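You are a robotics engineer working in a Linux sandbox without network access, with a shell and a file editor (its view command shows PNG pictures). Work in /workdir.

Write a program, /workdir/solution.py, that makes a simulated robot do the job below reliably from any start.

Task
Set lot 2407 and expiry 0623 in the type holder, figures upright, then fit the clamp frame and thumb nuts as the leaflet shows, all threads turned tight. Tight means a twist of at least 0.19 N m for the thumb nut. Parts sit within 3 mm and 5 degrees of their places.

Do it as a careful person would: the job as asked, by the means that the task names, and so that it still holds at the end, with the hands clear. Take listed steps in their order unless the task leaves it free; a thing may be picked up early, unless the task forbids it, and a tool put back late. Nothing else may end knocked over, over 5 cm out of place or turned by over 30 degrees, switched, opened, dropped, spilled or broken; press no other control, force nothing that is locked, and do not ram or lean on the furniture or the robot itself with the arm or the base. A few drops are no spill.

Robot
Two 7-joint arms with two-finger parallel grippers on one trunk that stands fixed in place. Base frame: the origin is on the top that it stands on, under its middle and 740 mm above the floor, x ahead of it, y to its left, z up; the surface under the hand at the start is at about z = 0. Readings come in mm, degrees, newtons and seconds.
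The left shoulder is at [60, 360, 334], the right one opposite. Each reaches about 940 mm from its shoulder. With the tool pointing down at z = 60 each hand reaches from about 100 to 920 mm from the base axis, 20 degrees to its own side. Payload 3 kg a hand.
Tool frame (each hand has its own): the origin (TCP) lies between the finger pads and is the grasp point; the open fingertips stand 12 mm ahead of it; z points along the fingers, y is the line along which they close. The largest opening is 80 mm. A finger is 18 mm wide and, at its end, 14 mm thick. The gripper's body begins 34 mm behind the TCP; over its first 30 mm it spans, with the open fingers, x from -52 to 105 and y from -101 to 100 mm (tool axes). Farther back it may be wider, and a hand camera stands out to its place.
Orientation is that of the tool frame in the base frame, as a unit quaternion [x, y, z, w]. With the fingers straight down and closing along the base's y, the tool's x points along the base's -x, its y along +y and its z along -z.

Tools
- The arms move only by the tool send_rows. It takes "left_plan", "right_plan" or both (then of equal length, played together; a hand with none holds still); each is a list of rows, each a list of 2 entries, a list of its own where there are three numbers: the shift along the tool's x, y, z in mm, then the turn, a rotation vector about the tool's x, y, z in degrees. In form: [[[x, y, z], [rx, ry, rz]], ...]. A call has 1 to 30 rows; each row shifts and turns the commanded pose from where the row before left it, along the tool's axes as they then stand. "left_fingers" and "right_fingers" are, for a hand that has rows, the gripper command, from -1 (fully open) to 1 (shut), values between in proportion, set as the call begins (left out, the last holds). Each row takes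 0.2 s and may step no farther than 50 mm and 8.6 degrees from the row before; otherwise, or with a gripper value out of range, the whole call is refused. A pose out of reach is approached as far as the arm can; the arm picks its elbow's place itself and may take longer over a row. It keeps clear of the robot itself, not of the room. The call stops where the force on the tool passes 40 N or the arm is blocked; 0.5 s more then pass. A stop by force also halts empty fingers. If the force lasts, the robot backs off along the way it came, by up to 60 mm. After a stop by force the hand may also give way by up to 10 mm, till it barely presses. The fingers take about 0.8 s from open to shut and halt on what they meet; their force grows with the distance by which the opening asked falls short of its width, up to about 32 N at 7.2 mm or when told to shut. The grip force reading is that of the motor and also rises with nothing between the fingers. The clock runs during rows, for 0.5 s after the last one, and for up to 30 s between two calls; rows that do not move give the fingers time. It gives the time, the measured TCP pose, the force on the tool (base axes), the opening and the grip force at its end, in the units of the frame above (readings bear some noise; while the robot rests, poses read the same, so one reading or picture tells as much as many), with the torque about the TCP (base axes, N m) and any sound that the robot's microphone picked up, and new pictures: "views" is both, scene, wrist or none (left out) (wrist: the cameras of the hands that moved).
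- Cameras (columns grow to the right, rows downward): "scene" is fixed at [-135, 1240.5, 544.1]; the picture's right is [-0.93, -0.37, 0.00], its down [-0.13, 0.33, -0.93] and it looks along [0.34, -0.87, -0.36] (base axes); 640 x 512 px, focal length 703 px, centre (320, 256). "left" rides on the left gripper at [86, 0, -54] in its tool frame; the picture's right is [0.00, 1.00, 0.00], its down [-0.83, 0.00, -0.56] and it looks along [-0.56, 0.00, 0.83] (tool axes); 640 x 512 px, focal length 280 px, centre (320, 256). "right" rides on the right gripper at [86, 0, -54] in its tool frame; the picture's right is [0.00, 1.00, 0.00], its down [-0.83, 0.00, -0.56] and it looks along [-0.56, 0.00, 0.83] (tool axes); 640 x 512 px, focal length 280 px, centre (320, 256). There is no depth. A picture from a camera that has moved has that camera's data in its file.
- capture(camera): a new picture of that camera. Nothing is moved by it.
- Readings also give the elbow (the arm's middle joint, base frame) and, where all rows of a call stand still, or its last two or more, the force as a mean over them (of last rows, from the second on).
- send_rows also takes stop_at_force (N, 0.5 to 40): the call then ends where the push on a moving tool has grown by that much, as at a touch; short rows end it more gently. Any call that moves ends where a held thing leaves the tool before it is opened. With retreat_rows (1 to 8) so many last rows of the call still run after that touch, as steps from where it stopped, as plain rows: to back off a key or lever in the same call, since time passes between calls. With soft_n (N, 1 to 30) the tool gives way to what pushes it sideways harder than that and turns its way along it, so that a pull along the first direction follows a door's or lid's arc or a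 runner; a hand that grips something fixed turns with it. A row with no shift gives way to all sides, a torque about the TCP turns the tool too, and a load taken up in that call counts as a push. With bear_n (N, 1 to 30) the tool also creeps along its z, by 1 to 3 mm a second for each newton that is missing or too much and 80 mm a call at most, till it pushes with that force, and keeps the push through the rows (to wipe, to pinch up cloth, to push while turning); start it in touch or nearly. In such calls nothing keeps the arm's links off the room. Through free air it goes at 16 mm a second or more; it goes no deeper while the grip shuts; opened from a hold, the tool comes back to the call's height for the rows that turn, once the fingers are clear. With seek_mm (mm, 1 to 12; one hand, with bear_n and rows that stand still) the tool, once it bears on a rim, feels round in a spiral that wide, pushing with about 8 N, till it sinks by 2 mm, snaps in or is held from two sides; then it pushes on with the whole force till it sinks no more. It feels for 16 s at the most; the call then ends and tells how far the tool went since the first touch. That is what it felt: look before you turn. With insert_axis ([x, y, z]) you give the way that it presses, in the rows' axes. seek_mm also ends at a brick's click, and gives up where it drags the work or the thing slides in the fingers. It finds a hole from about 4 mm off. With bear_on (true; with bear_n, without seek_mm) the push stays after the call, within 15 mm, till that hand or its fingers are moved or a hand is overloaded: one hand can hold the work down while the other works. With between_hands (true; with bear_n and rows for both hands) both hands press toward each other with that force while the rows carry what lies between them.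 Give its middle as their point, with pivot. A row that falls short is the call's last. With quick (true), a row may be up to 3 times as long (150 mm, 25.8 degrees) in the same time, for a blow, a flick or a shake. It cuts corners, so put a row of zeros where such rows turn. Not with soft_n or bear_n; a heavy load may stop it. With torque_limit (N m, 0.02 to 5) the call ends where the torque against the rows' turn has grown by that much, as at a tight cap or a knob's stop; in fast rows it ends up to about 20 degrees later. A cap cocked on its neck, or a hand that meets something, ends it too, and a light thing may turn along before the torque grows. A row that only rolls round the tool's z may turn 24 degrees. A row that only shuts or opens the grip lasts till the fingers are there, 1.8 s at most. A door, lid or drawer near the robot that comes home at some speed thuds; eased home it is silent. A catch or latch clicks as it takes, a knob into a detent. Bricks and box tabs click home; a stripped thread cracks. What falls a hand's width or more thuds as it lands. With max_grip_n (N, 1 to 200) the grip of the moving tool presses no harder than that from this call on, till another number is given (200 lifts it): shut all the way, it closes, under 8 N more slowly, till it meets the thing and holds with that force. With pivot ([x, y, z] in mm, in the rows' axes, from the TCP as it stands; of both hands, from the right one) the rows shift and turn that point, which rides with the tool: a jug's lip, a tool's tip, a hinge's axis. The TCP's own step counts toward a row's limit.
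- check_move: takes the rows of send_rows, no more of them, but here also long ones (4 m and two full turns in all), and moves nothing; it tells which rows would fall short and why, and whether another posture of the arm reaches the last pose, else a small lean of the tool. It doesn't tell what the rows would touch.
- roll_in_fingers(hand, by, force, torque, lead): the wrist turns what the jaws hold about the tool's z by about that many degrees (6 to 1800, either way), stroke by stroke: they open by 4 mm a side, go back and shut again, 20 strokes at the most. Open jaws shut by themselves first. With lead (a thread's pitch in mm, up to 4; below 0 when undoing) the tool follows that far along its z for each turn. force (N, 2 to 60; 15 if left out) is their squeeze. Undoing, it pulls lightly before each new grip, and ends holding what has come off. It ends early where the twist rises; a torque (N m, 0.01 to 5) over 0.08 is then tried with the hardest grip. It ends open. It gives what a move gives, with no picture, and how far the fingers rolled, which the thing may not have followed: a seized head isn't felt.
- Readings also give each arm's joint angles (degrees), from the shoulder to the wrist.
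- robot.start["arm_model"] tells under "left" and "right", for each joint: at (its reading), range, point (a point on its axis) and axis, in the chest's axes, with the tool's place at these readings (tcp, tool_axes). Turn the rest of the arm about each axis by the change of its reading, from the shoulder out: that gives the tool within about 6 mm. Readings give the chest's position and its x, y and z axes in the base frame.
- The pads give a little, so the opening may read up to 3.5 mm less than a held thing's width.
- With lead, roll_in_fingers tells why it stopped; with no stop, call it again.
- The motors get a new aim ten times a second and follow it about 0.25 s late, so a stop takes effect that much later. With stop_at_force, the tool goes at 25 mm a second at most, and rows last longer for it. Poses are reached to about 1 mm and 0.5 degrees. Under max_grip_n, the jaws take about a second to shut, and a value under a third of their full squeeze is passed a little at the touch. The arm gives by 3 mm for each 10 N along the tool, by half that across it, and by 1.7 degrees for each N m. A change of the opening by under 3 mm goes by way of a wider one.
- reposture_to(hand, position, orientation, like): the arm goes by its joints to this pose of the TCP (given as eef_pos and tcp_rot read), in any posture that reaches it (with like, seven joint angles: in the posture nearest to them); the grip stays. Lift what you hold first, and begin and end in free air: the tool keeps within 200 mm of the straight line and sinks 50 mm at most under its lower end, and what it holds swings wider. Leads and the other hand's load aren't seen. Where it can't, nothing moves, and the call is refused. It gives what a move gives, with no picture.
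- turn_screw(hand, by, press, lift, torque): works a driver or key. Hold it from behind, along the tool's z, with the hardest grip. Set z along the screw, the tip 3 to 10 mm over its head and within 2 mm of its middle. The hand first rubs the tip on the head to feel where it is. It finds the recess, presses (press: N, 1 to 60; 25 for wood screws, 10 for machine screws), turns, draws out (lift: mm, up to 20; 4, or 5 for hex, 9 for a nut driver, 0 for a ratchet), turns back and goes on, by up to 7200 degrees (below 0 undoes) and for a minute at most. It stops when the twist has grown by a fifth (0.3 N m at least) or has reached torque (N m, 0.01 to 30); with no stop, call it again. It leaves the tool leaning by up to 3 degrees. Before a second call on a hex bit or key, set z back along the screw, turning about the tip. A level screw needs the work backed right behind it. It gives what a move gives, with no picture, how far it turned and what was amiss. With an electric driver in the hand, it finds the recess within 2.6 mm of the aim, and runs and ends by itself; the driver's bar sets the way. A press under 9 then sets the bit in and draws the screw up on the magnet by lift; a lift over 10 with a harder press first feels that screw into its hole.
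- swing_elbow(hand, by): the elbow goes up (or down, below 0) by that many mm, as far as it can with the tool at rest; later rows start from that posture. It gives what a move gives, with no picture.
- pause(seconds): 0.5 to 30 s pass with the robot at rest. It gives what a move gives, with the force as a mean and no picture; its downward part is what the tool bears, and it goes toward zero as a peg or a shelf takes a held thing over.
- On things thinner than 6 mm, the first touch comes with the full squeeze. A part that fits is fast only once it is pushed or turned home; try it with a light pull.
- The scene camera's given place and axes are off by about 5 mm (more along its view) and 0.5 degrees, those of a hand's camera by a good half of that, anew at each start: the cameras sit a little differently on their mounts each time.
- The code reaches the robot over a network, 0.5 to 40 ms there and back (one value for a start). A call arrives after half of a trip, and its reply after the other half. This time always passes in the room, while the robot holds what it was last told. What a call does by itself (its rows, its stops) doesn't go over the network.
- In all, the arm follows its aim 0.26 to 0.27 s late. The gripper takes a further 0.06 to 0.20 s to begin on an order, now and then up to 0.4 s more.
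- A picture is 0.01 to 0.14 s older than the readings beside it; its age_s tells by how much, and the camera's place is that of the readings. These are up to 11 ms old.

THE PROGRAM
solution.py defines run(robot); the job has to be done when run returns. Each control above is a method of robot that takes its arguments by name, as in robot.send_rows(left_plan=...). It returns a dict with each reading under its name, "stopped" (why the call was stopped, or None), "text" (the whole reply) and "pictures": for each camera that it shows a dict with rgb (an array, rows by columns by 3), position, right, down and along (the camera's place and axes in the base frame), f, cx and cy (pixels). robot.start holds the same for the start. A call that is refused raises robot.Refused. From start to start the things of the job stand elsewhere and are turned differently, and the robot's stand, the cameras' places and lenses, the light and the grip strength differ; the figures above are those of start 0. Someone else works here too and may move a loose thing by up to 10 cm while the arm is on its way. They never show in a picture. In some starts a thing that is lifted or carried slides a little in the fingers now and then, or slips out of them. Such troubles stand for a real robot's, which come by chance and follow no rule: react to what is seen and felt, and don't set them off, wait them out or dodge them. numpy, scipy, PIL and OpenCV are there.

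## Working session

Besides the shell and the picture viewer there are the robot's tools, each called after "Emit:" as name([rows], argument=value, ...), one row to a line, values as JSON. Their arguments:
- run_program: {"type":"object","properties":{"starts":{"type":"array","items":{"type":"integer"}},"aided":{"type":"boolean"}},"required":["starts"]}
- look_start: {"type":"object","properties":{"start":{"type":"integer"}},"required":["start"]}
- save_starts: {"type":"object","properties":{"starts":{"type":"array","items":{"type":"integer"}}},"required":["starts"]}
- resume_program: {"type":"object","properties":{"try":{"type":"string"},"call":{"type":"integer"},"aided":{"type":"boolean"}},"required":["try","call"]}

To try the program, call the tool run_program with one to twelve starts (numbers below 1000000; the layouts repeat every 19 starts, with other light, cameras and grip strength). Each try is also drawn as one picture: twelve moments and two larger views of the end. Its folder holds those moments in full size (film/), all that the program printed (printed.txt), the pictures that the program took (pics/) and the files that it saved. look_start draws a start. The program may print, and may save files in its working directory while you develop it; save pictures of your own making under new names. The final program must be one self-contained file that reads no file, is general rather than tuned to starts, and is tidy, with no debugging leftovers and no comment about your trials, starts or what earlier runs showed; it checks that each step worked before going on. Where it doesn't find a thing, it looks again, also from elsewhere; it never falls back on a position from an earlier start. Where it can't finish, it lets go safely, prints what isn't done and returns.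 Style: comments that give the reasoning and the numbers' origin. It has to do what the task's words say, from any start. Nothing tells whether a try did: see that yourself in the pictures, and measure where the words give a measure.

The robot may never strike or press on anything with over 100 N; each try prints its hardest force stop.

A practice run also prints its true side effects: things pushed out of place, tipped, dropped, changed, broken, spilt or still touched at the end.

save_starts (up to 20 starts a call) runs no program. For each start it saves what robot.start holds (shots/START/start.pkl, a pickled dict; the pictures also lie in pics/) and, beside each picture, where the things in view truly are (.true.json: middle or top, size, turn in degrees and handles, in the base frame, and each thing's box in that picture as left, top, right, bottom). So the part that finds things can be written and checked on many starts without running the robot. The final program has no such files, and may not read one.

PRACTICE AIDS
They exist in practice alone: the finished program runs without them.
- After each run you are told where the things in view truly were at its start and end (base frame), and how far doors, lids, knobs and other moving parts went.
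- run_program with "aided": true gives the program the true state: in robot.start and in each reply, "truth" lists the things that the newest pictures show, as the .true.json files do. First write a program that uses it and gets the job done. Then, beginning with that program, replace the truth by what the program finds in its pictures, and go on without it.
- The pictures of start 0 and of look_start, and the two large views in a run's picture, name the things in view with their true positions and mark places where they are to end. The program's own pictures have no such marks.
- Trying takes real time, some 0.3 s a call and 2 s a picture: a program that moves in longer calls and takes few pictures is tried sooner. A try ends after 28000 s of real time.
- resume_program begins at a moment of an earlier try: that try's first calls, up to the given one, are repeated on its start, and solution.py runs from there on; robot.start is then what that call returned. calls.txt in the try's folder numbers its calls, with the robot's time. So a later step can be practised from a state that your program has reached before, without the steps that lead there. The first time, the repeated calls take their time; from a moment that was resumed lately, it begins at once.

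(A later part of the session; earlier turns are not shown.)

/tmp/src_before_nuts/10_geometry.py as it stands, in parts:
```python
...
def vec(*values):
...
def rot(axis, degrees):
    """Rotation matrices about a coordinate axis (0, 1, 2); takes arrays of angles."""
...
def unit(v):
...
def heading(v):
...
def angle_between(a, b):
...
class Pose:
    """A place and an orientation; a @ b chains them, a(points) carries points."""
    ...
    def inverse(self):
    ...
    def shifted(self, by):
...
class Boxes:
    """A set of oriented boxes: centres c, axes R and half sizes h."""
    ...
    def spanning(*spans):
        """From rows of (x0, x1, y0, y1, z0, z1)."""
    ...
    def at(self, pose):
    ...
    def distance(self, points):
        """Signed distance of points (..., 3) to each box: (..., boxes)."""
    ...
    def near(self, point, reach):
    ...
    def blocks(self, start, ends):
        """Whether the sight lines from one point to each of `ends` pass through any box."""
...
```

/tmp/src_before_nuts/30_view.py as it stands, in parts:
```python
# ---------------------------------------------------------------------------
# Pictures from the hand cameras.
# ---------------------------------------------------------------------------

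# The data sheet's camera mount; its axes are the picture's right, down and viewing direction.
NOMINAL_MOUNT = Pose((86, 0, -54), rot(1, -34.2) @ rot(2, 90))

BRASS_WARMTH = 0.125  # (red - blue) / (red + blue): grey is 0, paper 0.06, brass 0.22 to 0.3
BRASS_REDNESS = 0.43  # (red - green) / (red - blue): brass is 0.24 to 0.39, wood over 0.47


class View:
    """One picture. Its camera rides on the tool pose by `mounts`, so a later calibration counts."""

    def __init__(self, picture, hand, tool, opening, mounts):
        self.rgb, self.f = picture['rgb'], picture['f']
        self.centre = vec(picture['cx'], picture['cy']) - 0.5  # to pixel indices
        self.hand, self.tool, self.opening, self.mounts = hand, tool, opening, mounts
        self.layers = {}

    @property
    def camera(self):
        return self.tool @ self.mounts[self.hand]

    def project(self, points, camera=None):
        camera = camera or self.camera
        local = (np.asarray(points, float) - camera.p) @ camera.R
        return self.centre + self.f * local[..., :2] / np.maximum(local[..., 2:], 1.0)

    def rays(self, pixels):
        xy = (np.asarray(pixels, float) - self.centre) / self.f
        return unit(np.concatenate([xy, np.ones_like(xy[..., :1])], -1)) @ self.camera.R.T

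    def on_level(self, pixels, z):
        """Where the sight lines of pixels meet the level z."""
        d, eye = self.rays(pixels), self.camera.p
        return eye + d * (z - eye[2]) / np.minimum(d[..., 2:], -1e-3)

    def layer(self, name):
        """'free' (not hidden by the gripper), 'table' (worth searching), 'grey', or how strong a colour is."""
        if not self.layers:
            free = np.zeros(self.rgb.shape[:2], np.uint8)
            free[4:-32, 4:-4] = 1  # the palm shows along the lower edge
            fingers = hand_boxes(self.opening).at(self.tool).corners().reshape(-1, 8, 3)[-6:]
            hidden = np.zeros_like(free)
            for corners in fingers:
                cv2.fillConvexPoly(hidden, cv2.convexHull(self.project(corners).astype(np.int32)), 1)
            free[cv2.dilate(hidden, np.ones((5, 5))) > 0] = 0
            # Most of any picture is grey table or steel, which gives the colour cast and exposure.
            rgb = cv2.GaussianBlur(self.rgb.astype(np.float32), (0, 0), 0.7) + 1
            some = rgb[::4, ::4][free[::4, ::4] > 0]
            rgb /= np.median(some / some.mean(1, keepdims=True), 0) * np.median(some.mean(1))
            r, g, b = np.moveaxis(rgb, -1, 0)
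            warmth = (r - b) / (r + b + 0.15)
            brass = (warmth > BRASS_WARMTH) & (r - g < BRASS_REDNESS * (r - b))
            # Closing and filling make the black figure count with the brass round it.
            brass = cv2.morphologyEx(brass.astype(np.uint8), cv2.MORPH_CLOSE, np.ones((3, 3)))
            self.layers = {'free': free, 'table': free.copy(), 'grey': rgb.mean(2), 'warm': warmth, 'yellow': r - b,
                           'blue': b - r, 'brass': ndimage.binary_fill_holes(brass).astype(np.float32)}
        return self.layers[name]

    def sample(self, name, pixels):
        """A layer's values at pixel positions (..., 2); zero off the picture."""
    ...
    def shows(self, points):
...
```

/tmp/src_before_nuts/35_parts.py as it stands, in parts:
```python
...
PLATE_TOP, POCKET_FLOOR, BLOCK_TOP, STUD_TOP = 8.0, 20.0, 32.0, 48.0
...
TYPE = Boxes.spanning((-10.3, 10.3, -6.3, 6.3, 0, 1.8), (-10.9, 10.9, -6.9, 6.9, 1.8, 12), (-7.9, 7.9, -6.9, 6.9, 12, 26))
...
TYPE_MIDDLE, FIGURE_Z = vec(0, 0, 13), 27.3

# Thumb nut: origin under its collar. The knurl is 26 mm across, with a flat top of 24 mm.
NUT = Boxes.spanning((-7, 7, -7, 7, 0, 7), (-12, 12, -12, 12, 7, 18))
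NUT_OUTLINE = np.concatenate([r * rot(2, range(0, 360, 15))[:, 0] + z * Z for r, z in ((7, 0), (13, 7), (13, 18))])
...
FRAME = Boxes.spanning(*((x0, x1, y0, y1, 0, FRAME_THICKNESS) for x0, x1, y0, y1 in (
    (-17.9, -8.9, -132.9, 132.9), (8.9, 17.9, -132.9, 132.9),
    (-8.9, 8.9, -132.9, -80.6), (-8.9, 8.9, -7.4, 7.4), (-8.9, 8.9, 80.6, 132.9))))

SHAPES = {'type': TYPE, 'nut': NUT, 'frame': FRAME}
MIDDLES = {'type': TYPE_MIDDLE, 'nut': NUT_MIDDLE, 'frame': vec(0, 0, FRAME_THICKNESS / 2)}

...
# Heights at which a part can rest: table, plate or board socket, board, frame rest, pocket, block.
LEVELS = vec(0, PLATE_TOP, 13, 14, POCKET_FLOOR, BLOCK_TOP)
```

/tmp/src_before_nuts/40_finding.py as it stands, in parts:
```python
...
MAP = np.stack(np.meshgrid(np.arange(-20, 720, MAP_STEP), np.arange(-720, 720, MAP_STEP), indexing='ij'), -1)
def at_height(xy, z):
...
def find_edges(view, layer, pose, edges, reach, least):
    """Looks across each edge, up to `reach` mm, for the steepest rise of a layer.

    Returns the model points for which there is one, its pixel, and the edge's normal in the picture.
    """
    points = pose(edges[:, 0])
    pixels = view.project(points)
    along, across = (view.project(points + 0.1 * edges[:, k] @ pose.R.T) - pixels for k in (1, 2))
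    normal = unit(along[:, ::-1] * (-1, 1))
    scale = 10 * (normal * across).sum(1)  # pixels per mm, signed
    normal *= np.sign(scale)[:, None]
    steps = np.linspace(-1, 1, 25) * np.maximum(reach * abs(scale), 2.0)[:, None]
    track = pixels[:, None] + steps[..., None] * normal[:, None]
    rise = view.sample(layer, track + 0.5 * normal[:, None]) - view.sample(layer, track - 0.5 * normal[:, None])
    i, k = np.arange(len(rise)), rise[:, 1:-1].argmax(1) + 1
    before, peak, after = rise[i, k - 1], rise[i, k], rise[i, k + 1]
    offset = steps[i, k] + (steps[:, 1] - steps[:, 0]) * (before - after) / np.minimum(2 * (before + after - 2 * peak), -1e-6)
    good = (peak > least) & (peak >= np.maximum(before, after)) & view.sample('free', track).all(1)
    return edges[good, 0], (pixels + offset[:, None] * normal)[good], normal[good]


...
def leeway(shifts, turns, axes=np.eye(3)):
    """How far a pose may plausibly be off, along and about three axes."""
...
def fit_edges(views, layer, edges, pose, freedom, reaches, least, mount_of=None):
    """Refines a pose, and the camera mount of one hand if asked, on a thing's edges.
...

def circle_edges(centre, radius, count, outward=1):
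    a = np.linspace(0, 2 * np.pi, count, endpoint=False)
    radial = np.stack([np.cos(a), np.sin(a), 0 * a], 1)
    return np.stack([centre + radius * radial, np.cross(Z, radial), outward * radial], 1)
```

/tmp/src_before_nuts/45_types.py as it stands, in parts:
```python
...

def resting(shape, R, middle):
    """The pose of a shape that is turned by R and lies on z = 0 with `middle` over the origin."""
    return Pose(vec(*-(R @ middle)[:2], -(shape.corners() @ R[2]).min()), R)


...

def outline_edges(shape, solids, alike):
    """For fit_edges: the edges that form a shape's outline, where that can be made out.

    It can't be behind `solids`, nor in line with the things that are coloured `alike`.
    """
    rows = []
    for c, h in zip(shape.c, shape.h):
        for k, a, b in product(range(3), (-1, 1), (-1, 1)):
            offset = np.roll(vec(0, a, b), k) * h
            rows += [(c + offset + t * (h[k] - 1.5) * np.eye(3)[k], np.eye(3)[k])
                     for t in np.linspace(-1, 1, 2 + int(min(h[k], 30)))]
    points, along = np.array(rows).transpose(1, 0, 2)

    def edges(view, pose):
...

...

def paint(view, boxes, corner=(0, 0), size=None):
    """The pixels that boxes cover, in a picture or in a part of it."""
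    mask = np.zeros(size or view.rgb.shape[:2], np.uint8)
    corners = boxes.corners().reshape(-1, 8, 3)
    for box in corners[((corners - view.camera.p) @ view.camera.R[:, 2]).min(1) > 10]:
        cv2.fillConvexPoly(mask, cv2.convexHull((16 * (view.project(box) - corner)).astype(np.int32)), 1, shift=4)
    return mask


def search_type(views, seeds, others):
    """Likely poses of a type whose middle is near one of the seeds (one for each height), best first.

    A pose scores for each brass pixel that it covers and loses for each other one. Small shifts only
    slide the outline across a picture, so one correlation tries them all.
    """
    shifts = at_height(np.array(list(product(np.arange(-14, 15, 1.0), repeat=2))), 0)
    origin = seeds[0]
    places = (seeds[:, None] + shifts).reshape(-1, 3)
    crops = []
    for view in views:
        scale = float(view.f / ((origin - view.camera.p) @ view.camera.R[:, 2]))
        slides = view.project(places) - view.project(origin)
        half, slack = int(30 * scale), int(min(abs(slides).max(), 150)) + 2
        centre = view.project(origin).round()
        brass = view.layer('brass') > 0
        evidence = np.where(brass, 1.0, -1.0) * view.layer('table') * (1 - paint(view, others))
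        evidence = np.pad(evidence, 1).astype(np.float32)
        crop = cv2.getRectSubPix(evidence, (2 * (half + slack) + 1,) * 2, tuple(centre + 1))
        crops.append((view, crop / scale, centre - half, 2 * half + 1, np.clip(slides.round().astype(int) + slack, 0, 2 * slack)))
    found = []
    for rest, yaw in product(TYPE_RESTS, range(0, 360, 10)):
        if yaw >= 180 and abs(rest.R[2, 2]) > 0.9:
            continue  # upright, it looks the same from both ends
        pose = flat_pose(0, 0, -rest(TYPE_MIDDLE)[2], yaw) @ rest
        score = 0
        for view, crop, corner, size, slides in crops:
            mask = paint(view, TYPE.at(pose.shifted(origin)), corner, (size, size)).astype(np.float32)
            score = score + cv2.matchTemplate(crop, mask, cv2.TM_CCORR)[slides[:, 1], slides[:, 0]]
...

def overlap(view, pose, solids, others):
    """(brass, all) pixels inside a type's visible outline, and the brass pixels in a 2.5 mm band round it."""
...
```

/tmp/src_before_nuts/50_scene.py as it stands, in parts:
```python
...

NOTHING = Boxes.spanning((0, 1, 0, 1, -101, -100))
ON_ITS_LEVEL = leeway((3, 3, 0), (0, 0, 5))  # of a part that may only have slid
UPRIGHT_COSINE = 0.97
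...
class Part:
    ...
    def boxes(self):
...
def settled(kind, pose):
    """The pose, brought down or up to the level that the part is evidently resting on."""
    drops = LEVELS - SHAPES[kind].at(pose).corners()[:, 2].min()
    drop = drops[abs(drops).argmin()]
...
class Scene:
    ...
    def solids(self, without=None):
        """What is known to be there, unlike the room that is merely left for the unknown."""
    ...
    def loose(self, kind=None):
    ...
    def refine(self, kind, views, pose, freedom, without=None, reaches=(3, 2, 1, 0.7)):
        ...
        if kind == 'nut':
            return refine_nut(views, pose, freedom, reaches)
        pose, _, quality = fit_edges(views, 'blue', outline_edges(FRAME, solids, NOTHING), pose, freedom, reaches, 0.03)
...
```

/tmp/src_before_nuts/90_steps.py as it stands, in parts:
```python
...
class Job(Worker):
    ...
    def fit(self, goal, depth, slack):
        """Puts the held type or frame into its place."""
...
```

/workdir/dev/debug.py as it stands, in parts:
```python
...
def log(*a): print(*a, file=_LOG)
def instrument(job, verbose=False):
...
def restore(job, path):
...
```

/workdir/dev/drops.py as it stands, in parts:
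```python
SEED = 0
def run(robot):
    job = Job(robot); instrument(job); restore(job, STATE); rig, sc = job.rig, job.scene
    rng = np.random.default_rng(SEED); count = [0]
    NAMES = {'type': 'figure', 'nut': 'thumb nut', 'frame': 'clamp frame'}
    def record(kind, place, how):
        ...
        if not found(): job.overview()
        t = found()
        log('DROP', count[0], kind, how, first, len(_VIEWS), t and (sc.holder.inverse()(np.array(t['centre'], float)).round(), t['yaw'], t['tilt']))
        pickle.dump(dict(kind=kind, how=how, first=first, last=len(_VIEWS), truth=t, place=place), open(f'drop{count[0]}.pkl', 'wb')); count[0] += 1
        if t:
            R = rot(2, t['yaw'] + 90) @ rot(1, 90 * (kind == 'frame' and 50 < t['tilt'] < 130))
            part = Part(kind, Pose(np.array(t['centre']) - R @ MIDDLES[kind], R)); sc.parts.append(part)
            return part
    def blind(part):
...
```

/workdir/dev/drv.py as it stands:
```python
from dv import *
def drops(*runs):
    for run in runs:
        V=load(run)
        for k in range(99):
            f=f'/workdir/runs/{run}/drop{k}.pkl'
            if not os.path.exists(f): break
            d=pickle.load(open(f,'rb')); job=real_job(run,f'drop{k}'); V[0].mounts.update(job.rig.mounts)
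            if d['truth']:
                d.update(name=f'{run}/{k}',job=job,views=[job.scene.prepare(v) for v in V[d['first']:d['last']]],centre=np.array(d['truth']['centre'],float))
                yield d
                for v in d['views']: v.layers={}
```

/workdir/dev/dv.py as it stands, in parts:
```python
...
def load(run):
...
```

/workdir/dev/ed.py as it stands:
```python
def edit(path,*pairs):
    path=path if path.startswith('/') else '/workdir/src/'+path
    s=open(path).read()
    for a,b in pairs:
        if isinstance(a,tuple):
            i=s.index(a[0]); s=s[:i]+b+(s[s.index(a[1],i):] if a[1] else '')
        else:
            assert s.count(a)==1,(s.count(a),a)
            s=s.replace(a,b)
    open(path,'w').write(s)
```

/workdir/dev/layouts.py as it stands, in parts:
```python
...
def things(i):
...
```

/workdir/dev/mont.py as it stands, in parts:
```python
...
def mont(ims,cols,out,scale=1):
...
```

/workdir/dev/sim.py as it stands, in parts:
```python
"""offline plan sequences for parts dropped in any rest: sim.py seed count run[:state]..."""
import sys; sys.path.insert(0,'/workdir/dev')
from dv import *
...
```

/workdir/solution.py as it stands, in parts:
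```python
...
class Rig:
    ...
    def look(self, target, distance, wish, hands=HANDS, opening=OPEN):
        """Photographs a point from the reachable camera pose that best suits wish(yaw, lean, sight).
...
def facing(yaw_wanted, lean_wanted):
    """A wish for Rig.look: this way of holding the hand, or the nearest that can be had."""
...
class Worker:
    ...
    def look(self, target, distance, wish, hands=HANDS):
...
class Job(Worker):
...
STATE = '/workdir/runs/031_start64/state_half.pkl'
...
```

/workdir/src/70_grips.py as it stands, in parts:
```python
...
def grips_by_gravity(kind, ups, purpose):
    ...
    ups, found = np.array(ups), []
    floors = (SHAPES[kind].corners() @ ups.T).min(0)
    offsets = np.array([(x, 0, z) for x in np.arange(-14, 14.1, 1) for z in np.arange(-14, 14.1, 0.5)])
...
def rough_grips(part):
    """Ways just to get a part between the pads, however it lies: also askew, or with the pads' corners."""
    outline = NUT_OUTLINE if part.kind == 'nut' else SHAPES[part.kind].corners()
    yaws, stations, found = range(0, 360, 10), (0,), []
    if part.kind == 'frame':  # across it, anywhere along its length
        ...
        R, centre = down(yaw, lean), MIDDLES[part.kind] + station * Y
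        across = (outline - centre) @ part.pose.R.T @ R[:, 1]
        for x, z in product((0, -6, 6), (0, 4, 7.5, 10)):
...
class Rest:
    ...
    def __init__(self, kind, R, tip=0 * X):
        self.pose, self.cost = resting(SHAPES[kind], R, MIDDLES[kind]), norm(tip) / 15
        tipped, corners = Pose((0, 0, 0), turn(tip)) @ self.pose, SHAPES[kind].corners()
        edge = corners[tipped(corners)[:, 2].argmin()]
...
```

```bash
cd /workdir && python - <<'EOF'
import sys; sys.path.insert(0,'/workdir/dev')
from ed import edit
edit('30_view.py',
 ("""            self.layers = {'free': free, 'table': free.copy(), 'grey': rgb.mean(2), 'warm': warmth, 'yellow': r - b,
                           'blue': b - r, 'brass': ndimage.binary_fill_holes(brass).astype(np.float32)}""",
  """            # Squared as a complex number, a slope keeps its direction but not which side is the brighter.
            slope_down, slope_right = np.gradient(np.log(rgb.mean(2) + 0.1))
            square = (slope_right + 1j * slope_down) ** 2
            self.layers = {'free': free, 'table': free.copy(), 'grey': rgb.mean(2), 'warm': warmth, 'yellow': r - b,
                           'blue': b - r, 'brass': ndimage.binary_fill_holes(brass).astype(np.float32),
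                           'grain': square / (abs(square) + FAINT_SLOPE ** 2)}"""),
 ("""BRASS_REDNESS = 0.43  # (red - green) / (red - blue): brass is 0.24 to 0.39, wood over 0.47
""","""BRASS_REDNESS = 0.43  # (red - green) / (red - blue): brass is 0.24 to 0.39, wood over 0.47
FAINT_SLOPE = 0.015  # relative change of brightness for each pixel; the cameras' noise makes 0.003
"""),
 ("""'free' (not hidden by the gripper), 'table' (worth searching), 'grey', or how strong a colour is.""",
  """'free' (not hidden by the gripper), 'table' (worth searching), 'grey', 'grain', or how strong a colour is."""))
edit('35_parts.py',
 (("# Thumb nut: origin under","PITCH ="),"""# Thumb nut: origin under its collar. The knurl is 26 mm across, with a flat top of 24.5 mm.
NUT = Boxes.spanning((-7, 7, -7, 7, 0, 7), (-12, 12, -12, 12, 7, 18))
NUT_PROFILE = (0, 7, 7.1, 8.8, 17.3, 18), (7, 7, 9.5, 13, 13, 12.2)  # heights and radii
NUT_MIDDLE = vec(0, 0, 12)
"""),
 ("""MIDDLES = {""","""CORNERS = {'type': TYPE.corners(), 'frame': FRAME.corners(),  # the points that a part can rest on
           'nut': np.concatenate([r * rot(2, range(0, 360, 15))[:, 0] + z * Z for r, z in ((7, 0), (13, 7.2), (13, 18))])}
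MIDDLES = {"""),
 ("""LEVELS = vec(0, PLATE_TOP, 13, 14, POCKET_FLOOR, BLOCK_TOP)
""","""LEVELS = vec(0, PLATE_TOP, 13, 14, POCKET_FLOOR, BLOCK_TOP)


def resting(kind, R):
    \"\"\"The pose of a part that is turned by R and lies on z = 0 with its middle over the origin.\"\"\"
    return Pose(vec(*-(R @ MIDDLES[kind])[:2], -(CORNERS[kind] @ R[2]).min()), R)
"""))
edit('40_finding.py',
 ("""    \"\"\"Looks across each edge, up to `reach` mm, for the steepest rise of a layer.
""","""    \"\"\"Looks across each edge, up to `reach` mm, for the steepest rise of a layer; if `least` is negative, or fall.
"""),
 ("""    i, k = np.arange(len(rise)),""","""    if least < 0:
        rise, least = abs(rise), -least
    i, k = np.arange(len(rise)),"""),
 (("def circle_edges",None),'''def paint(view, boxes, corner=(0, 0), size=None):
    """The pixels that boxes cover, in a picture or in a part of it."""
    mask = np.zeros(size or view.rgb.shape[:2], np.uint8)
    corners = boxes.corners().reshape(-1, 8, 3)
    for box in corners[((corners - view.camera.p) @ view.camera.R[:, 2]).min(1) > 10]:
        cv2.fillConvexPoly(mask, cv2.convexHull((16 * (view.project(box) - corner)).astype(np.int32)), 1, shift=4)
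    return mask


def search_poses(kind, views, seeds, turns, evidence, template):
    """Likely poses of a part whose middle is near one of the seeds, one for each of the turns, best first.

    A pose scores by how template(view, pose, corner, size) agrees with evidence(view). Small shifts
    only slide a template across a picture, so one correlation tries them all.
    """
    shifts = at_height(np.array(list(product(np.arange(-14, 15, 1.0), repeat=2))), 0)
    origin = seeds[0]
    places = (seeds[:, None] + shifts).reshape(-1, 3)
    crops = []
    for view in views:
        scale = float(view.f / max((origin - view.camera.p) @ view.camera.R[:, 2], 60))
        slides = view.project(places) - view.project(origin)
        half, slack = int(30 * scale), int(min(abs(slides).max(), 150)) + 2
        corner = view.project(origin).round() - half
        crop = cv2.warpAffine(evidence(view).astype(np.float32), np.c_[np.eye(2), slack - corner], (2 * (half + slack) + 1,) * 2)
        crops.append((view, crop / scale, corner, (2 * half + 1,) * 2, np.clip(slides.round().astype(int) + slack, 0, 2 * slack)))
    found = []
    for R in turns:
        pose, score = Pose(-R @ MIDDLES[kind], R), 0
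        for view, crop, corner, size, slides in crops:
            pattern = template(view, pose.shifted(origin), corner, size).astype(np.float32)
            score = score + cv2.matchTemplate(crop, pattern, cv2.TM_CCORR)[slides[:, 1], slides[:, 0]]
        found.append((score.max(), pose.shifted(places[score.argmax()])))
    return [pose for _, pose in sorted(found, key=lambda f: -f[0])]


'''))
edit('45_types.py',
 (("def resting(","def outline_edges"),'''# On its foot or head it looks the same from both ends. On a narrow side it tips 12 degrees on to the head's edge.
TYPE_TURNS = [rot(2, yaw) @ R for R, span in ((np.eye(3), 180), (rot(0, 90), 360), (rot(1, 102), 360), (rot(0, 180), 180))
              for yaw in range(0, span, 10)]


'''),
 (("def paint(","def overlap"),'''def search_type(views, seeds, others, turns):
    """A pose scores for each brass pixel that it covers and loses for each other one."""
    return search_poses('type', views, seeds, turns,
                        lambda view: (2 * view.layer('brass') - 1) * view.layer('table') * (1 - paint(view, others)),
                        lambda view, pose, corner, size: paint(view, TYPE.at(pose), corner, size))


'''),
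 ("search_type(views, seeds, others):\n        # Turned","search_type(views, seeds, others, TYPE_TURNS):\n        # Turned"))
edit('70_grips.py',
 ("floors = (SHAPES[kind].corners() @ ups.T)","floors = (CORNERS[kind] @ ups.T)"),
 ("    outline = NUT_OUTLINE if part.kind == 'nut' else SHAPES[part.kind].corners()\n",""),
 ("across = (outline - centre)","across = (CORNERS[part.kind] - centre)"),
 ("resting(SHAPES[kind], R, MIDDLES[kind])","resting(kind, R)"),
 ("@ self.pose, SHAPES[kind].corners()","@ self.pose, CORNERS[kind]"))
edit('50_scene.py',("SHAPES[kind].at(pose).corners()[:, 2].min()","pose(CORNERS[kind])[:, 2].min()"))
open('/workdir/src/48_nuts.py','w').write('''

# ---------------------------------------------------------------------------
# Finding thumb nuts. They are as grey as the table, so it is done by the direction of edges.
# ---------------------------------------------------------------------------

# Upright, upside down, tipped on to the edges of collar and knurl, and on the knurl alone.
NUT_TURNS = [np.eye(3), rot(0, 180)] + [rot(2, yaw) @ rot(0, tilt) for tilt in (50, 90) for yaw in range(0, 360, 15)]


def ring(z, radius, count, lengthwise=False):
    """Rows of (point, direction of the edge there) round a nut's axis."""
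    radial = rot(2, np.linspace(0, 360, count, endpoint=False))[..., 0]
    return np.stack([z * Z + radius * radial, 0 * radial + Z if lengthwise else np.cross(Z, radial)], 1)


NUT_RINGS = np.concatenate([ring(0, 3.4, 18), ring(0, 7, 24), ring(8.8, 13, 40), ring(18, 12.3, 40), ring(18, 3.2, 18)])
NUT_RIBS = np.concatenate([ring(z, 13, 24, True) for z in (11.5, 15)])


def nut_edges(solids, view, pose, lines=NUT_RINGS):
    """For fit_edges: those of the lines, and of the sides of collar and knurl, that are in sight."""
    eye = pose.inverse()(view.camera.p)
    sides = [(z * Z + radius * rot(2, heading(eye) + s * np.degrees(np.arccos(radius / norm(eye[:2]))))[:, 0], Z)
             for radius, heights in ((7, (1.5, 3.5, 5.5)), (13, (10, 12, 14, 16))) if norm(eye[:2]) > 50
             for z in heights for s in (-1, 1)]
    points, along = np.concatenate([lines, np.reshape(sides, (-1, 2, 3))]).transpose(1, 0, 2)
    sight = unit(eye - points)
    way = points[:, None] + vec(1, 2, 4, 7, 11, 16)[:, None] * sight[:, None]
    keep = (norm(way[..., :2], axis=-1) > np.interp(way[..., 2], *NUT_PROFILE, 0, 0) - 0.25).all(1)
    keep &= ~solids.blocks(view.camera.p, pose(way[:, 2]))
    return np.stack([points, along, unit(np.cross(along, sight))], 1)[keep]


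def nut_grain(solids, view, pose):
    """The pixels of a nut's edges and ribs, and the grain that the picture should have there."""
    edges = nut_edges(solids, view, pose, np.concatenate([NUT_RINGS, NUT_RIBS]))
    pixels = view.project(pose(edges[:, 0]))
    along = unit(view.project(pose(edges[:, 0] + 0.1 * edges[:, 1])) - pixels)
    return pixels, -(along @ (1, 1j)) ** 2


def search_nut(views, seeds, turns):
    def evidence(view):
        return np.dstack([view.layer('grain').real, view.layer('grain').imag]) * view.layer('table')[..., None]

    def template(view, pose, corner, size):
        pixels, grain = nut_grain(NOTHING, view, pose)
        columns, rows = np.clip(pixels - corner, 0, size[0] - 1).round().astype(int).T
        pattern = np.zeros(size + (2,))
        np.add.at(pattern, (rows, columns), np.c_[grain.real, grain.imag] * size[0] / np.sqrt(len(grain)))
        return cv2.GaussianBlur(pattern, (0, 0), 0.7)

    return search_poses('nut', views, seeds, turns, evidence, template)


def refine_nut(views, pose, freedom, solids, reaches=(1.5, 1, 0.7)):
    """(quality, pose) after a fit of its edges."""
    pose = fit_edges(views, 'grey', partial(nut_edges, solids), pose, freedom, reaches, -0.015)[0]
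    agreement = []
    for view in views:
        pixels, grain = nut_grain(solids, view, pose)
        agreement += list((view.sample('grain', pixels) / grain).real[view.sample('free', pixels) > 0])
    return sum(agreement) / max(len(agreement), 60), pose


def fit_nut(views, seeds, solids):
    """(quality, pose) of the nut near the seeds, however it lies."""
    return max((refine_nut(views, guess, leeway((2, 2, 1.5), (0, 0, 8)), solids)
                for guess in search_nut(views, seeds, NUT_TURNS)[:3]), key=lambda fit: fit[0])


def busy_places(view, known):
    """(score, place), where edges of many directions crowd together; they count less on known things."""
    pixels = view.project(at_height(MAP, 12))
    seen = view.sample('table', pixels)
    grain = view.sample('grain', pixels) * seen
    score = ndimage.gaussian_filter(abs(grain) ** 2, 3.5) - abs(ndimage.gaussian_filter(grain, 3.5))
    peaks = (score > 0.05) & (score == ndimage.maximum_filter(score, 11)) & (seen > 0)
    places = at_height(MAP[peaks], 12)
    return list(zip(score[peaks] * np.where(known.blocks(view.camera.p, places), 0.4, 1), places))
''')
edit('35_parts.py',("SHAPES = {","NOTHING = Boxes.spanning((0, 1, 0, 1, -101, -100))\nSHAPES = {"))
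edit('50_scene.py',("NOTHING = Boxes.spanning((0, 1, 0, 1, -101, -100))\n",""),
 ("return refine_nut(views, pose, freedom, reaches)","return refine_nut(views, pose, freedom, solids, reaches)"))
EOF
cat > /tmp/t2.py <<'EOF'
# fit at the true place: survey views and drops
import sys; sys.path.insert(0,'/workdir/dev')
from drv import *
import time
ims=[]
for d in drops(*sys.argv[1:]):
    sc=d['job'].scene; t=time.time(); c=d['centre']
    for p in sc.loose('nut'):
        if norm(p.middle-c)<8: sc.parts.remove(p)
    vs=[v for v in d['views'] if v.shows(c)]
    if not vs: continue
    for use in [vs]+[[v] for v in vs]:
        t=time.time(); seeds=np.array([use[0].on_level(use[0].project(c)+(4,-3),z) for z in (13,7,10,*range(15,60,3))]); seeds=seeds[sc.solids().distance(seeds).min(1)<14.5]
        q,pose=fit_nut(use,seeds,sc.solids().near(c,90))
        print(d['name'],len(use),'tilt',d['truth']['tilt'],'->',round(angle_between(pose.R[:,2],Z)),'off',(pose(9*Z)-c).round(1),f'q {q:.2f} {time.time()-t:.1f}s',flush=True)
        if use is vs:
            for v in vs[:2]: ims.append(crop(v,c,30,4,[(pose(nut_edges(NOTHING,v,pose)[:,0]),(255,0,0))]))
mont(ims,6,'/tmp/m.png')
EOF
python /tmp/t2.py 032_start64
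```

```text
032_start64/1 2 tilt 50 -> 50 off [-0.2 -0.8 -2.9] q 0.44 0.4s
032_start64/1 1 tilt 50 -> 50 off [-0.3 -0.  -0.2] q 0.53 0.2s
032_start64/1 1 tilt 50 -> 50 off [-0.8  0.2 -0.2] q 0.54 0.2s
032_start64/2 2 tilt 90 -> 90 off [-8.5  2.  -0.6] q 0.47 0.4s
032_start64/2 1 tilt 90 -> 50 off [  8.5 -13.9  -1.7] q 0.44 0.1s
032_start64/2 1 tilt 90 -> 90 off [-8.5  0.6 -0.3] q 0.53 0.2s
032_start64/3 2 tilt 50 -> 50 off [-0.2 -0.2 -0. ] q 0.55 0.3s
032_start64/3 1 tilt 50 -> 50 off [-0.2 -1.8  0.4] q 0.60 0.1s
032_start64/3 1 tilt 50 -> 50 off [-0.   0.7 -0.2] q 0.54 0.2s
032_start64/5 2 tilt 153 -> 180 off [-1.1 -3.1  0.6] q 0.30 0.5s
032_start64/5 1 tilt 153 -> 50 off [-26.    1.9 -48.9] q 0.40 0.1s
032_start64/5 1 tilt 153 -> 50 off [ 23.2  15.9 -48.9] q 0.00 0.2s
032_start64/8 2 tilt 180 -> 180 off [0.5 0.4 0.4] q 0.63 0.4s
032_start64/8 1 tilt 180 -> 180 off [0.8 4.1 6.7] q 0.62 0.2s
032_start64/8 1 tilt 180 -> 180 off [-3.6  2.8  6.5] q 0.66 0.2s
032_start64/9 2 tilt 0 -> 90 off [-11.1  -4.8 -34.4] q 0.33 0.6s
032_start64/9 1 tilt 0 -> 90 off [ -3.6  -4.2 -16. ] q 0.21 0.2s
032_start64/9 1 tilt 0 -> 50 off [-16.5 -11.8  -0.2] q 0.24 0.3s
032_start64/11 2 tilt 180 -> 180 off [ 0.3 -0.1  0.6] q 0.63 0.5s
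032_start64/11 1 tilt 180 -> 180 off [ 3.  -2.1  6.6] q 0.54 0.2s
032_start64/11 1 tilt 180 -> 180 off [-0.4 -4.4  6.4] q 0.59 0.3s
032_start64/12 2 tilt 90 -> 90 off [-0.3 -0.8 -0.6] q 0.38 0.3s
032_start64/12 1 tilt 90 -> 90 off [-0.9 -0.8 -5.9] q 0.50 0.1s
032_start64/12 1 tilt 90 -> 90 off [ 5.7  8.7 -6.3] q 0.35 0.2s
```

View /tmp/m.png

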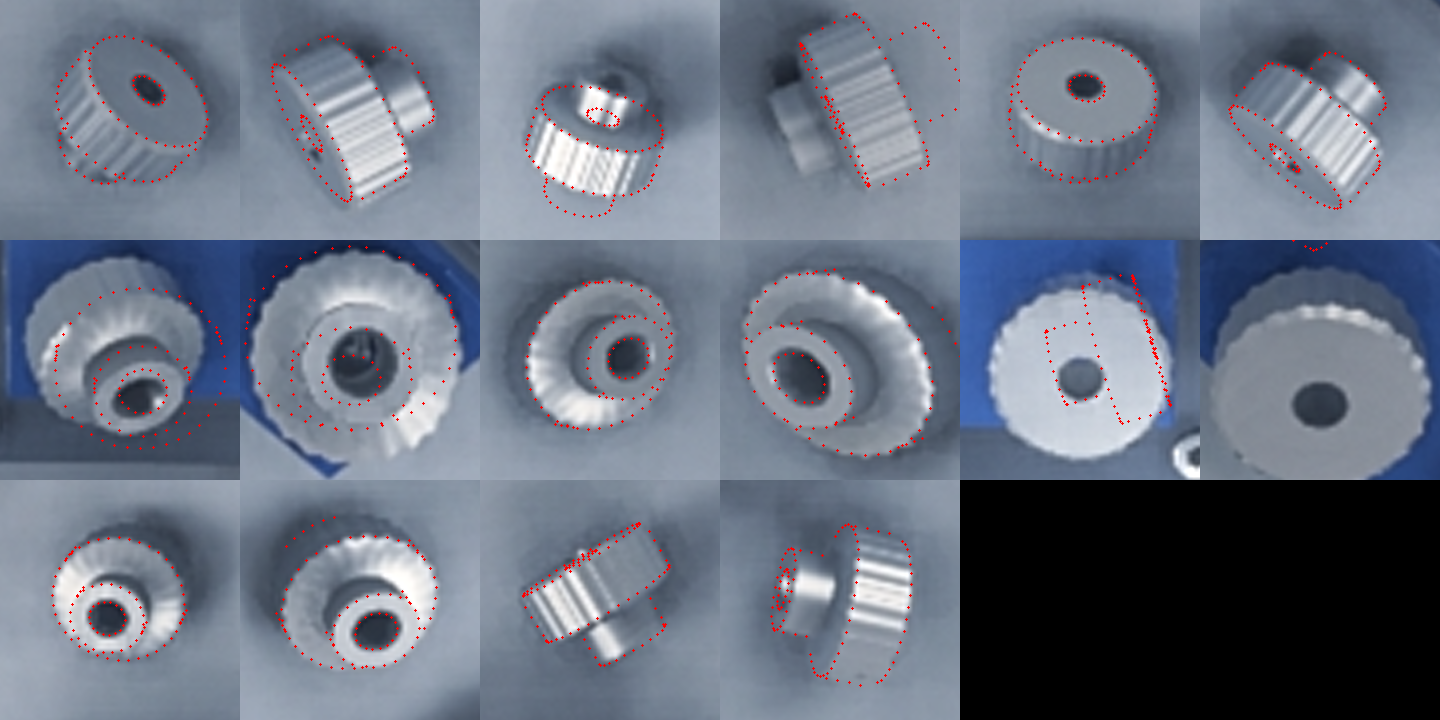

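```bash
cd /workdir && python - <<'EOF'
import sys; sys.path.insert(0,'/workdir/dev')
from ed import edit
edit('40_finding.py',
 ("def search_poses(kind, views, seeds, turns, evidence, template):","def search_poses(views, seeds, poses, evidence, template):"),
 ("Likely poses of a part whose middle is near one of the seeds, one for each of the turns, best first.","Each of these poses, shifted to where it fits best near one of the seeds; the likeliest first."),
 ("""    for R in turns:
        pose, score = Pose(-R @ MIDDLES[kind], R), 0
""","""    for pose in poses:
        score = 0
"""),
 ("half, slack = int(30 * scale)","half, slack = int(32 * scale)"))
edit('45_types.py',("search_poses('type', views, seeds, turns,","search_poses(views, seeds, [Pose(-R @ TYPE_MIDDLE, R) for R in turns],"))
edit('48_nuts.py',
 ("NUT_TURNS = [np.eye(3), rot(0, 180)] + [rot(2, yaw) @ rot(0, tilt) for tilt in (50, 90) for yaw in range(0, 360, 15)]",
  "NUT_RESTS = [resting('nut', rot(2, yaw) @ rot(0, tilt)) for tilt in (0, 180, 50, 90) for yaw in range(0, 360, 15 if tilt % 180 else 360)]"),
 ("def search_nut(views, seeds, turns):","def search_nut(views, seeds, poses):"),
 ("search_poses('nut', views, seeds, turns,","search_poses(views, seeds, poses,"),
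 ("def nut_grain(solids, view, pose):","def nut_grain(solids, view, pose, lines):"),
 ("nut_edges(solids, view, pose, np.concatenate([NUT_RINGS, NUT_RIBS]))","nut_edges(solids, view, pose, lines)"),
 ("nut_grain(NOTHING, view, pose)","nut_grain(NOTHING, view, pose, np.concatenate([NUT_RINGS, NUT_RIBS]))"),
 ("pixels, grain = nut_grain(solids, view, pose)","pixels, grain = nut_grain(solids, view, pose, NUT_RINGS)"),
 (("    return max((refine_nut(","def busy_places"),'''    fits = []
    for guess in search_nut(views, seeds, NUT_RESTS):
        if len(fits) < 4 and all(guess.R[:, 2] @ pose.R[:, 2] < 0.8 for _, pose in fits):
            fits.append(refine_nut(views, guess, leeway((2, 2, 0), (0, 0, 8)), solids))
    print('     ', [(round(q, 2), round(angle_between(p.R[:, 2], Z))) for q, p in fits])
    return max(fits, key=lambda fit: fit[0])


'''))
edit('/tmp/t2.py',("seeds=np.array([use[0].on_level(use[0].project(c)+(4,-3),z) for z in (13,7,10,*range(15,60,3))]); seeds=seeds[sc.solids().distance(seeds).min(1)<14.5]",
 "seeds=np.array([use[0].on_level(use[0].project(c)+(4,-3),z+11)-11*Z for z in (*LEVELS,40,46)]); seeds=seeds[(sc.solids().distance(seeds).min(1)<7)&(sc.solids().distance(seeds+12*Z).min(1)>0)]"))
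EOF
python /tmp/t2.py 032_start64
```

```text
      [(np.float64(0.51), 50), (np.float64(0.22), 50), (np.float64(0.27), 50), (np.float64(0.26), 50)]
032_start64/1 2 tilt 50 -> 50 off [-0.6 -0.   0.1] q 0.51 0.3s
      [(np.float64(0.54), 50), (np.float64(0.31), 50), (np.float64(0.34), 50), (np.float64(0.24), 90)]
032_start64/1 1 tilt 50 -> 50 off [-0.3  0.1  0.1] q 0.54 0.1s
      [(np.float64(0.49), 50), (np.float64(0.37), 50), (np.float64(0.42), 50), (np.float64(0.31), 90)]
032_start64/1 1 tilt 50 -> 50 off [-0.9  0.1  0.1] q 0.49 0.2s
      [(np.float64(0.43), 90), (np.float64(0.45), 90), (np.float64(0.26), 50), (np.float64(0.31), 180)]
032_start64/2 2 tilt 90 -> 90 off [-8.2  1.9  0. ] q 0.45 0.3s
      [(np.float64(0.44), 50), (np.float64(0.35), 50), (np.float64(0.41), 90), (np.float64(0.33), 90)]
032_start64/2 1 tilt 90 -> 50 off [  8.5 -13.9  -1.9] q 0.44 0.1s
      [(np.float64(0.55), 90), (np.float64(0.44), 90), (np.float64(0.35), 50), (np.float64(0.4), 0)]
032_start64/2 1 tilt 90 -> 90 off [-8.6  0.4  0. ] q 0.55 0.2s
      [(np.float64(0.56), 50), (np.float64(0.27), 50), (np.float64(0.29), 50), (np.float64(0.31), 50)]
032_start64/3 2 tilt 50 -> 50 off [-0.3 -0.5  0.1] q 0.56 0.3s
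      [(np.float64(0.59), 50), (np.float64(0.59), 0), (np.float64(0.38), 90), (np.float64(0.44), 180)]
032_start64/3 1 tilt 50 -> 50 off [-0.1 -0.6  0.1] q 0.59 0.1s
      [(np.float64(0.51), 50), (np.float64(0.32), 50), (np.float64(0.34), 50), (np.float64(0.29), 90)]
032_start64/3 1 tilt 50 -> 50 off [-0.3  0.3  0.1] q 0.51 0.2s
      [(np.float64(0.36), 180), (np.float64(0.22), 50), (np.float64(0.31), 0), (np.float64(0.14), 50)]
032_start64/5 2 tilt 153 -> 180 off [-1.3 -1.8  1. ] q 0.36 0.4s
      [(np.float64(0.22), 50), (0.0, 50), (np.float64(0.26), 90), (np.float64(0.34), 180)]
032_start64/5 1 tilt 153 -> 180 off [-21.6  -3.2 -45. ] q 0.34 0.1s
      [(0.0, 50), (0.0, 50), (np.float64(0.24), 50), (np.float64(0.22), 90)]
032_start64/5 1 tilt 153 -> 50 off [-7.5 -0.   3.1] q 0.24 0.2s
      [(np.float64(0.77), 180), (np.float64(0.64), 0), (np.float64(0.37), 50), (np.float64(0.29), 90)]
032_start64/8 2 tilt 180 -> 180 off [0.6 0.3 0. ] q 0.77 0.5s
      [(np.float64(0.77), 180), (np.float64(0.67), 0), (np.float64(0.53), 50), (np.float64(0.56), 50)]
032_start64/8 1 tilt 180 -> 180 off [ 0.7 -0.1  0. ] q 0.77 0.2s
      [(np.float64(0.78), 180), (np.float64(0.58), 0), (np.float64(0.42), 90), (np.float64(0.49), 50)]
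032_start64/8 1 tilt 180 -> 180 off [0.6 0.3 0. ] q 0.78 0.3s
      [(np.float64(0.76), 0), (np.float64(0.41), 50), (np.float64(0.44), 180), (np.float64(0.33), 50)]
032_start64/9 2 tilt 0 -> 0 off [0.3 0.1 0. ] q 0.76 0.5s
      [(np.float64(0.76), 0), (np.float64(0.46), 50), (np.float64(0.54), 50), (np.float64(0.56), 50)]
032_start64/9 1 tilt 0 -> 0 off [-2.6  0.1 -6. ] q 0.76 0.2s
      [(np.float64(0.37), 50), (np.float64(0.38), 50), (np.float64(0.26), 90), (np.float64(0.44), 0)]
032_start64/9 1 tilt 0 -> 0 off [  8.2   8.5 -14. ] q 0.44 0.2s
      [(np.float64(0.77), 180), (np.float64(0.5), 0), (np.float64(0.4), 50), (np.float64(0.29), 90)]
032_start64/11 2 tilt 180 -> 180 off [0.3 0.2 0. ] q 0.77 0.3s
      [(np.float64(0.8), 180), (np.float64(0.5), 50), (np.float64(0.55), 0), (np.float64(0.4), 50)]
032_start64/11 1 tilt 180 -> 180 off [ 0.  -0.2  0. ] q 0.80 0.1s
      [(np.float64(0.77), 180), (np.float64(0.53), 50), (np.float64(0.58), 0), (np.float64(0.34), 90)]
032_start64/11 1 tilt 180 -> 180 off [0.3 0.4 0. ] q 0.77 0.2s
      [(np.float64(0.32), 90), (np.float64(0.21), 90), (np.float64(0.21), 50), (np.float64(0.22), 50)]
032_start64/12 2 tilt 90 -> 90 off [ 0.6 -2.   0. ] q 0.32 0.3s
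      [(np.float64(0.42), 90), (np.float64(0.26), 90), (np.float64(0.36), 50), (np.float64(0.34), 50)]
032_start64/12 1 tilt 90 -> 90 off [ 0.6 -2.2  0. ] q 0.42 0.1s
      [(np.float64(0.32), 90), (np.float64(0.27), 90), (np.float64(0.31), 50), (np.float64(0.28), 180)]
032_start64/12 1 tilt 90 -> 90 off [ 3.5 10.8  0. ] q 0.32 0.2s
```

View /tmp/m.png

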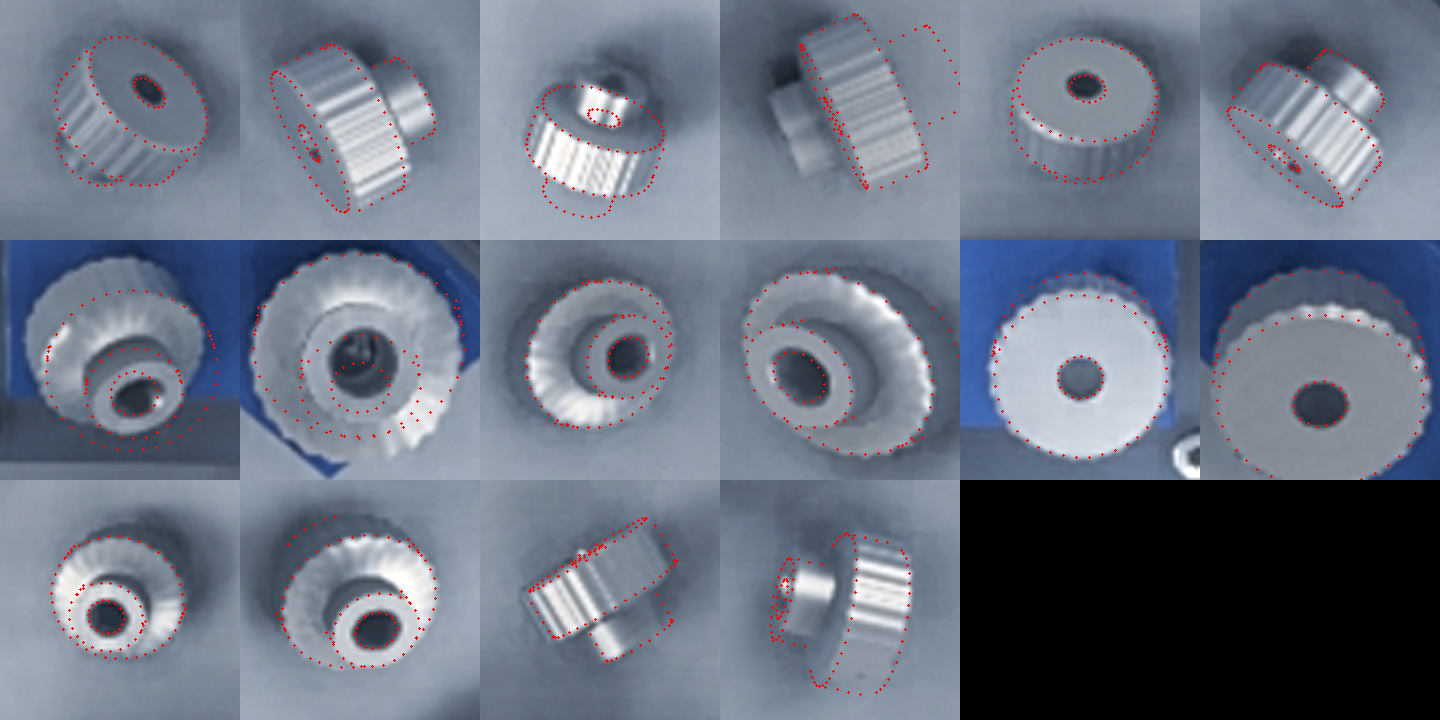

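```bash
cd /workdir && cat > /tmp/t3.py <<'EOF'
import sys; sys.path.insert(0,'/workdir/dev')
from drv import *
ims=[]
for d in drops('032_start64'):
    if d['name'].split('/')[1] not in ('2','12'): continue
    c=d['centre']
    for v in d['views'][:2]:
        T=[t for t in v.truth if t['name']=='thumb nut' and norm(t['centre']-c)<20]; print(T)
        c=np.array(T[0]['centre'],float)
        best=max((refine_nut([v],Pose(c-R@(9*Z),R),leeway((1,1,0),(0,0,3)),NOTHING) for y in range(0,360,5) for R in [rot(2,y)@rot(0,90)]),key=lambda f:f[0]-norm(f[1](9*Z)-c)/10)
        q,pose=best; print(q,pose(9*Z)-c,heading(pose.R[:,2]))
        ims.append(crop(v,c,24,7)); ims.append(crop(v,c,24,7,[(pose(nut_edges(NOTHING,v,pose)[:,0]),(255,0,0))]))
mont(ims,4,'/tmp/m.png')
EOF
python /tmp/t3.py
```

```text
[{'name': 'thumb nut', 'centre': [396.0, 154.0, 13.0], 'size': [26.0, 25.0, 18.0], 'yaw': -109.0, 'tilt': 90, 'foot_top_z': [-4.0, 29.0]}]
0.42935618605183073 [ 0.04 -0.27  0.  ] 160.38362175877828
[{'name': 'thumb nut', 'centre': [396.0, 154.0, 13.0], 'size': [26.0, 25.0, 18.0], 'yaw': -109.0, 'tilt': 90, 'foot_top_z': [-4.0, 29.0]}]
0.39776094910809073 [-0.46 -0.85  0.  ] 164.73420814162372
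[{'name': 'thumb nut', 'centre': [323.0, -67.0, 13.0], 'size': [26.0, 25.0, 18.0], 'yaw': -59.0, 'tilt': 90, 'foot_top_z': [-4.0, 29.0]}]
0.44065795567587546 [-0.58 -0.45  0.  ] 30.566796523177782
[{'name': 'thumb nut', 'centre': [323.0, -67.0, 13.0], 'size': [26.0, 25.0, 18.0], 'yaw': -59.0, 'tilt': 90, 'foot_top_z': [-4.0, 29.0]}]
0.23081211077357236 [-0.51 -0.67  0.  ] 30.368759327505796
```

View /tmp/m.png

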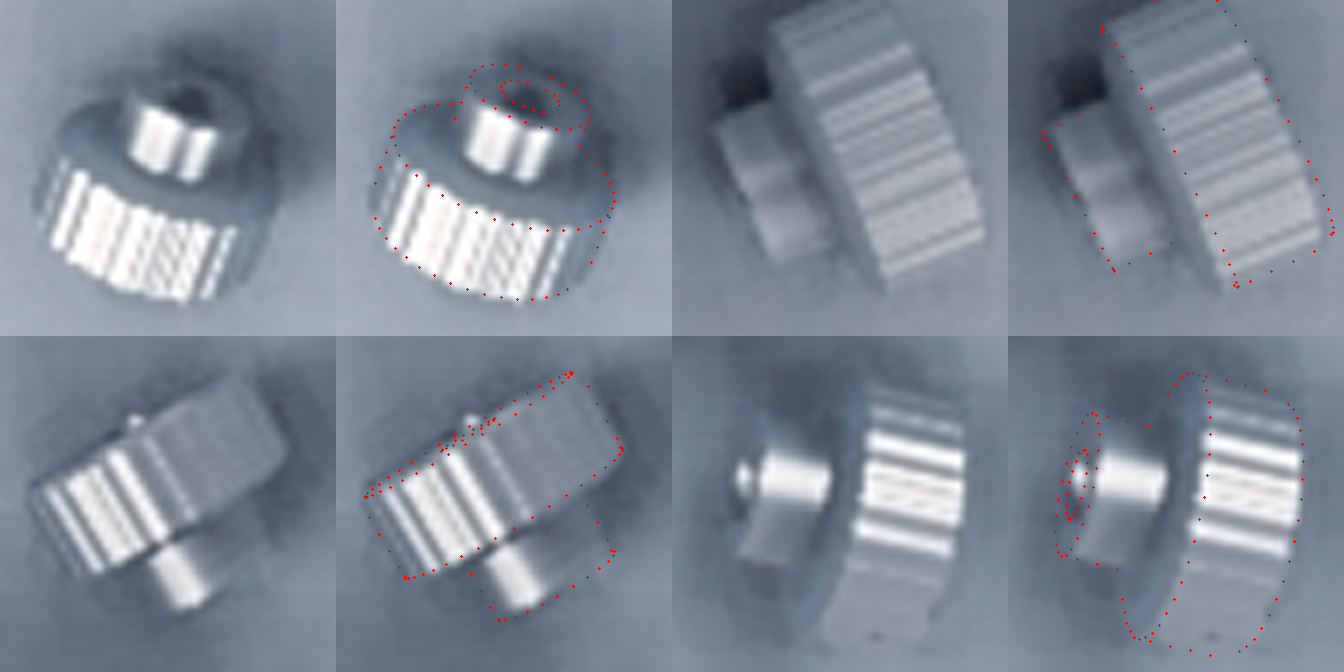

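```bash
cd /workdir && cp -r src /tmp/src_new_nuts && python - <<'EOF'
import sys; sys.path.insert(0,'/workdir/dev')
from ed import edit
edit('/workdir/dev/drops.py',
 ("""    job = Job(robot); instrument(job); restore(job, STATE); rig, sc = job.rig, job.scene
    rng = np.random.default_rng(SEED)""","""    job = Job(robot); instrument(job); STATE = find_state(robot); restore(job, STATE); rig, sc = job.rig, job.scene
    rng = np.random.default_rng(SEED + int(robot.start['t']))"""),
 ("""        t = found()
        log('DROP'""","""        t = found()
        if t:
            aim = np.array(t['centre'], float) + (*rng.normal(0, 25, 2), 0); lean0 = rng.uniform(0, 30); yaw0 = rng.uniform(-180, 180)
            more = job.look(aim, 230, lambda yaw, lean, sight: abs(lean - 25) / 12)
            more += job.look(aim, 200, lambda yaw, lean, sight: abs(angle_between(sight, more[0].camera.R[:, 2]) - 35) / 8 + abs(lean - 10) / 20) if more else []
            job.look(np.array(t['centre'], float), 135, facing(yaw0, lean0))
        log('DROP'"""))
open('/workdir/dev/debug.py','a').write('''def find_state(robot):
    import glob
    found = [f for f in sorted(glob.glob('/workdir/runs/0[3-9]*/state_*.pkl')) if 'drop' not in f and abs(pickle.load(open(f, 'rb'))['t'] - robot.start['t']) < 0.051]
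    log('STATE', found); return globals().get('STATE') or found[-1]
''')
EOF
cat > dev/calls.py <<'EOF'
"""calls.py TAG RUN... : the call numbers of that state"""
import sys,pickle
for run in sys.argv[2:]:
    d=pickle.load(open(f'/workdir/runs/{run}/state_{sys.argv[1]}.pkl','rb'))
    print(run,d['t'],[int(c[0]) for c in (l.split() for l in open(f'/workdir/runs/{run}/calls.txt')) if abs(float(c[1])-d['t'])<0.051])
EOF
cat /tmp/src_before_nuts/*.py dev/debug.py dev/drops.py > solution.py; python dev/calls.py nut1 031_start65 031_start66 031_start70 031_start73 031_start75
```

```text
031_start65 489.6 [260]
031_start66 440.7 [233]
031_start70 697.8 [370]
031_start73 488.2 [250]
031_start75 563.9 [300]
```

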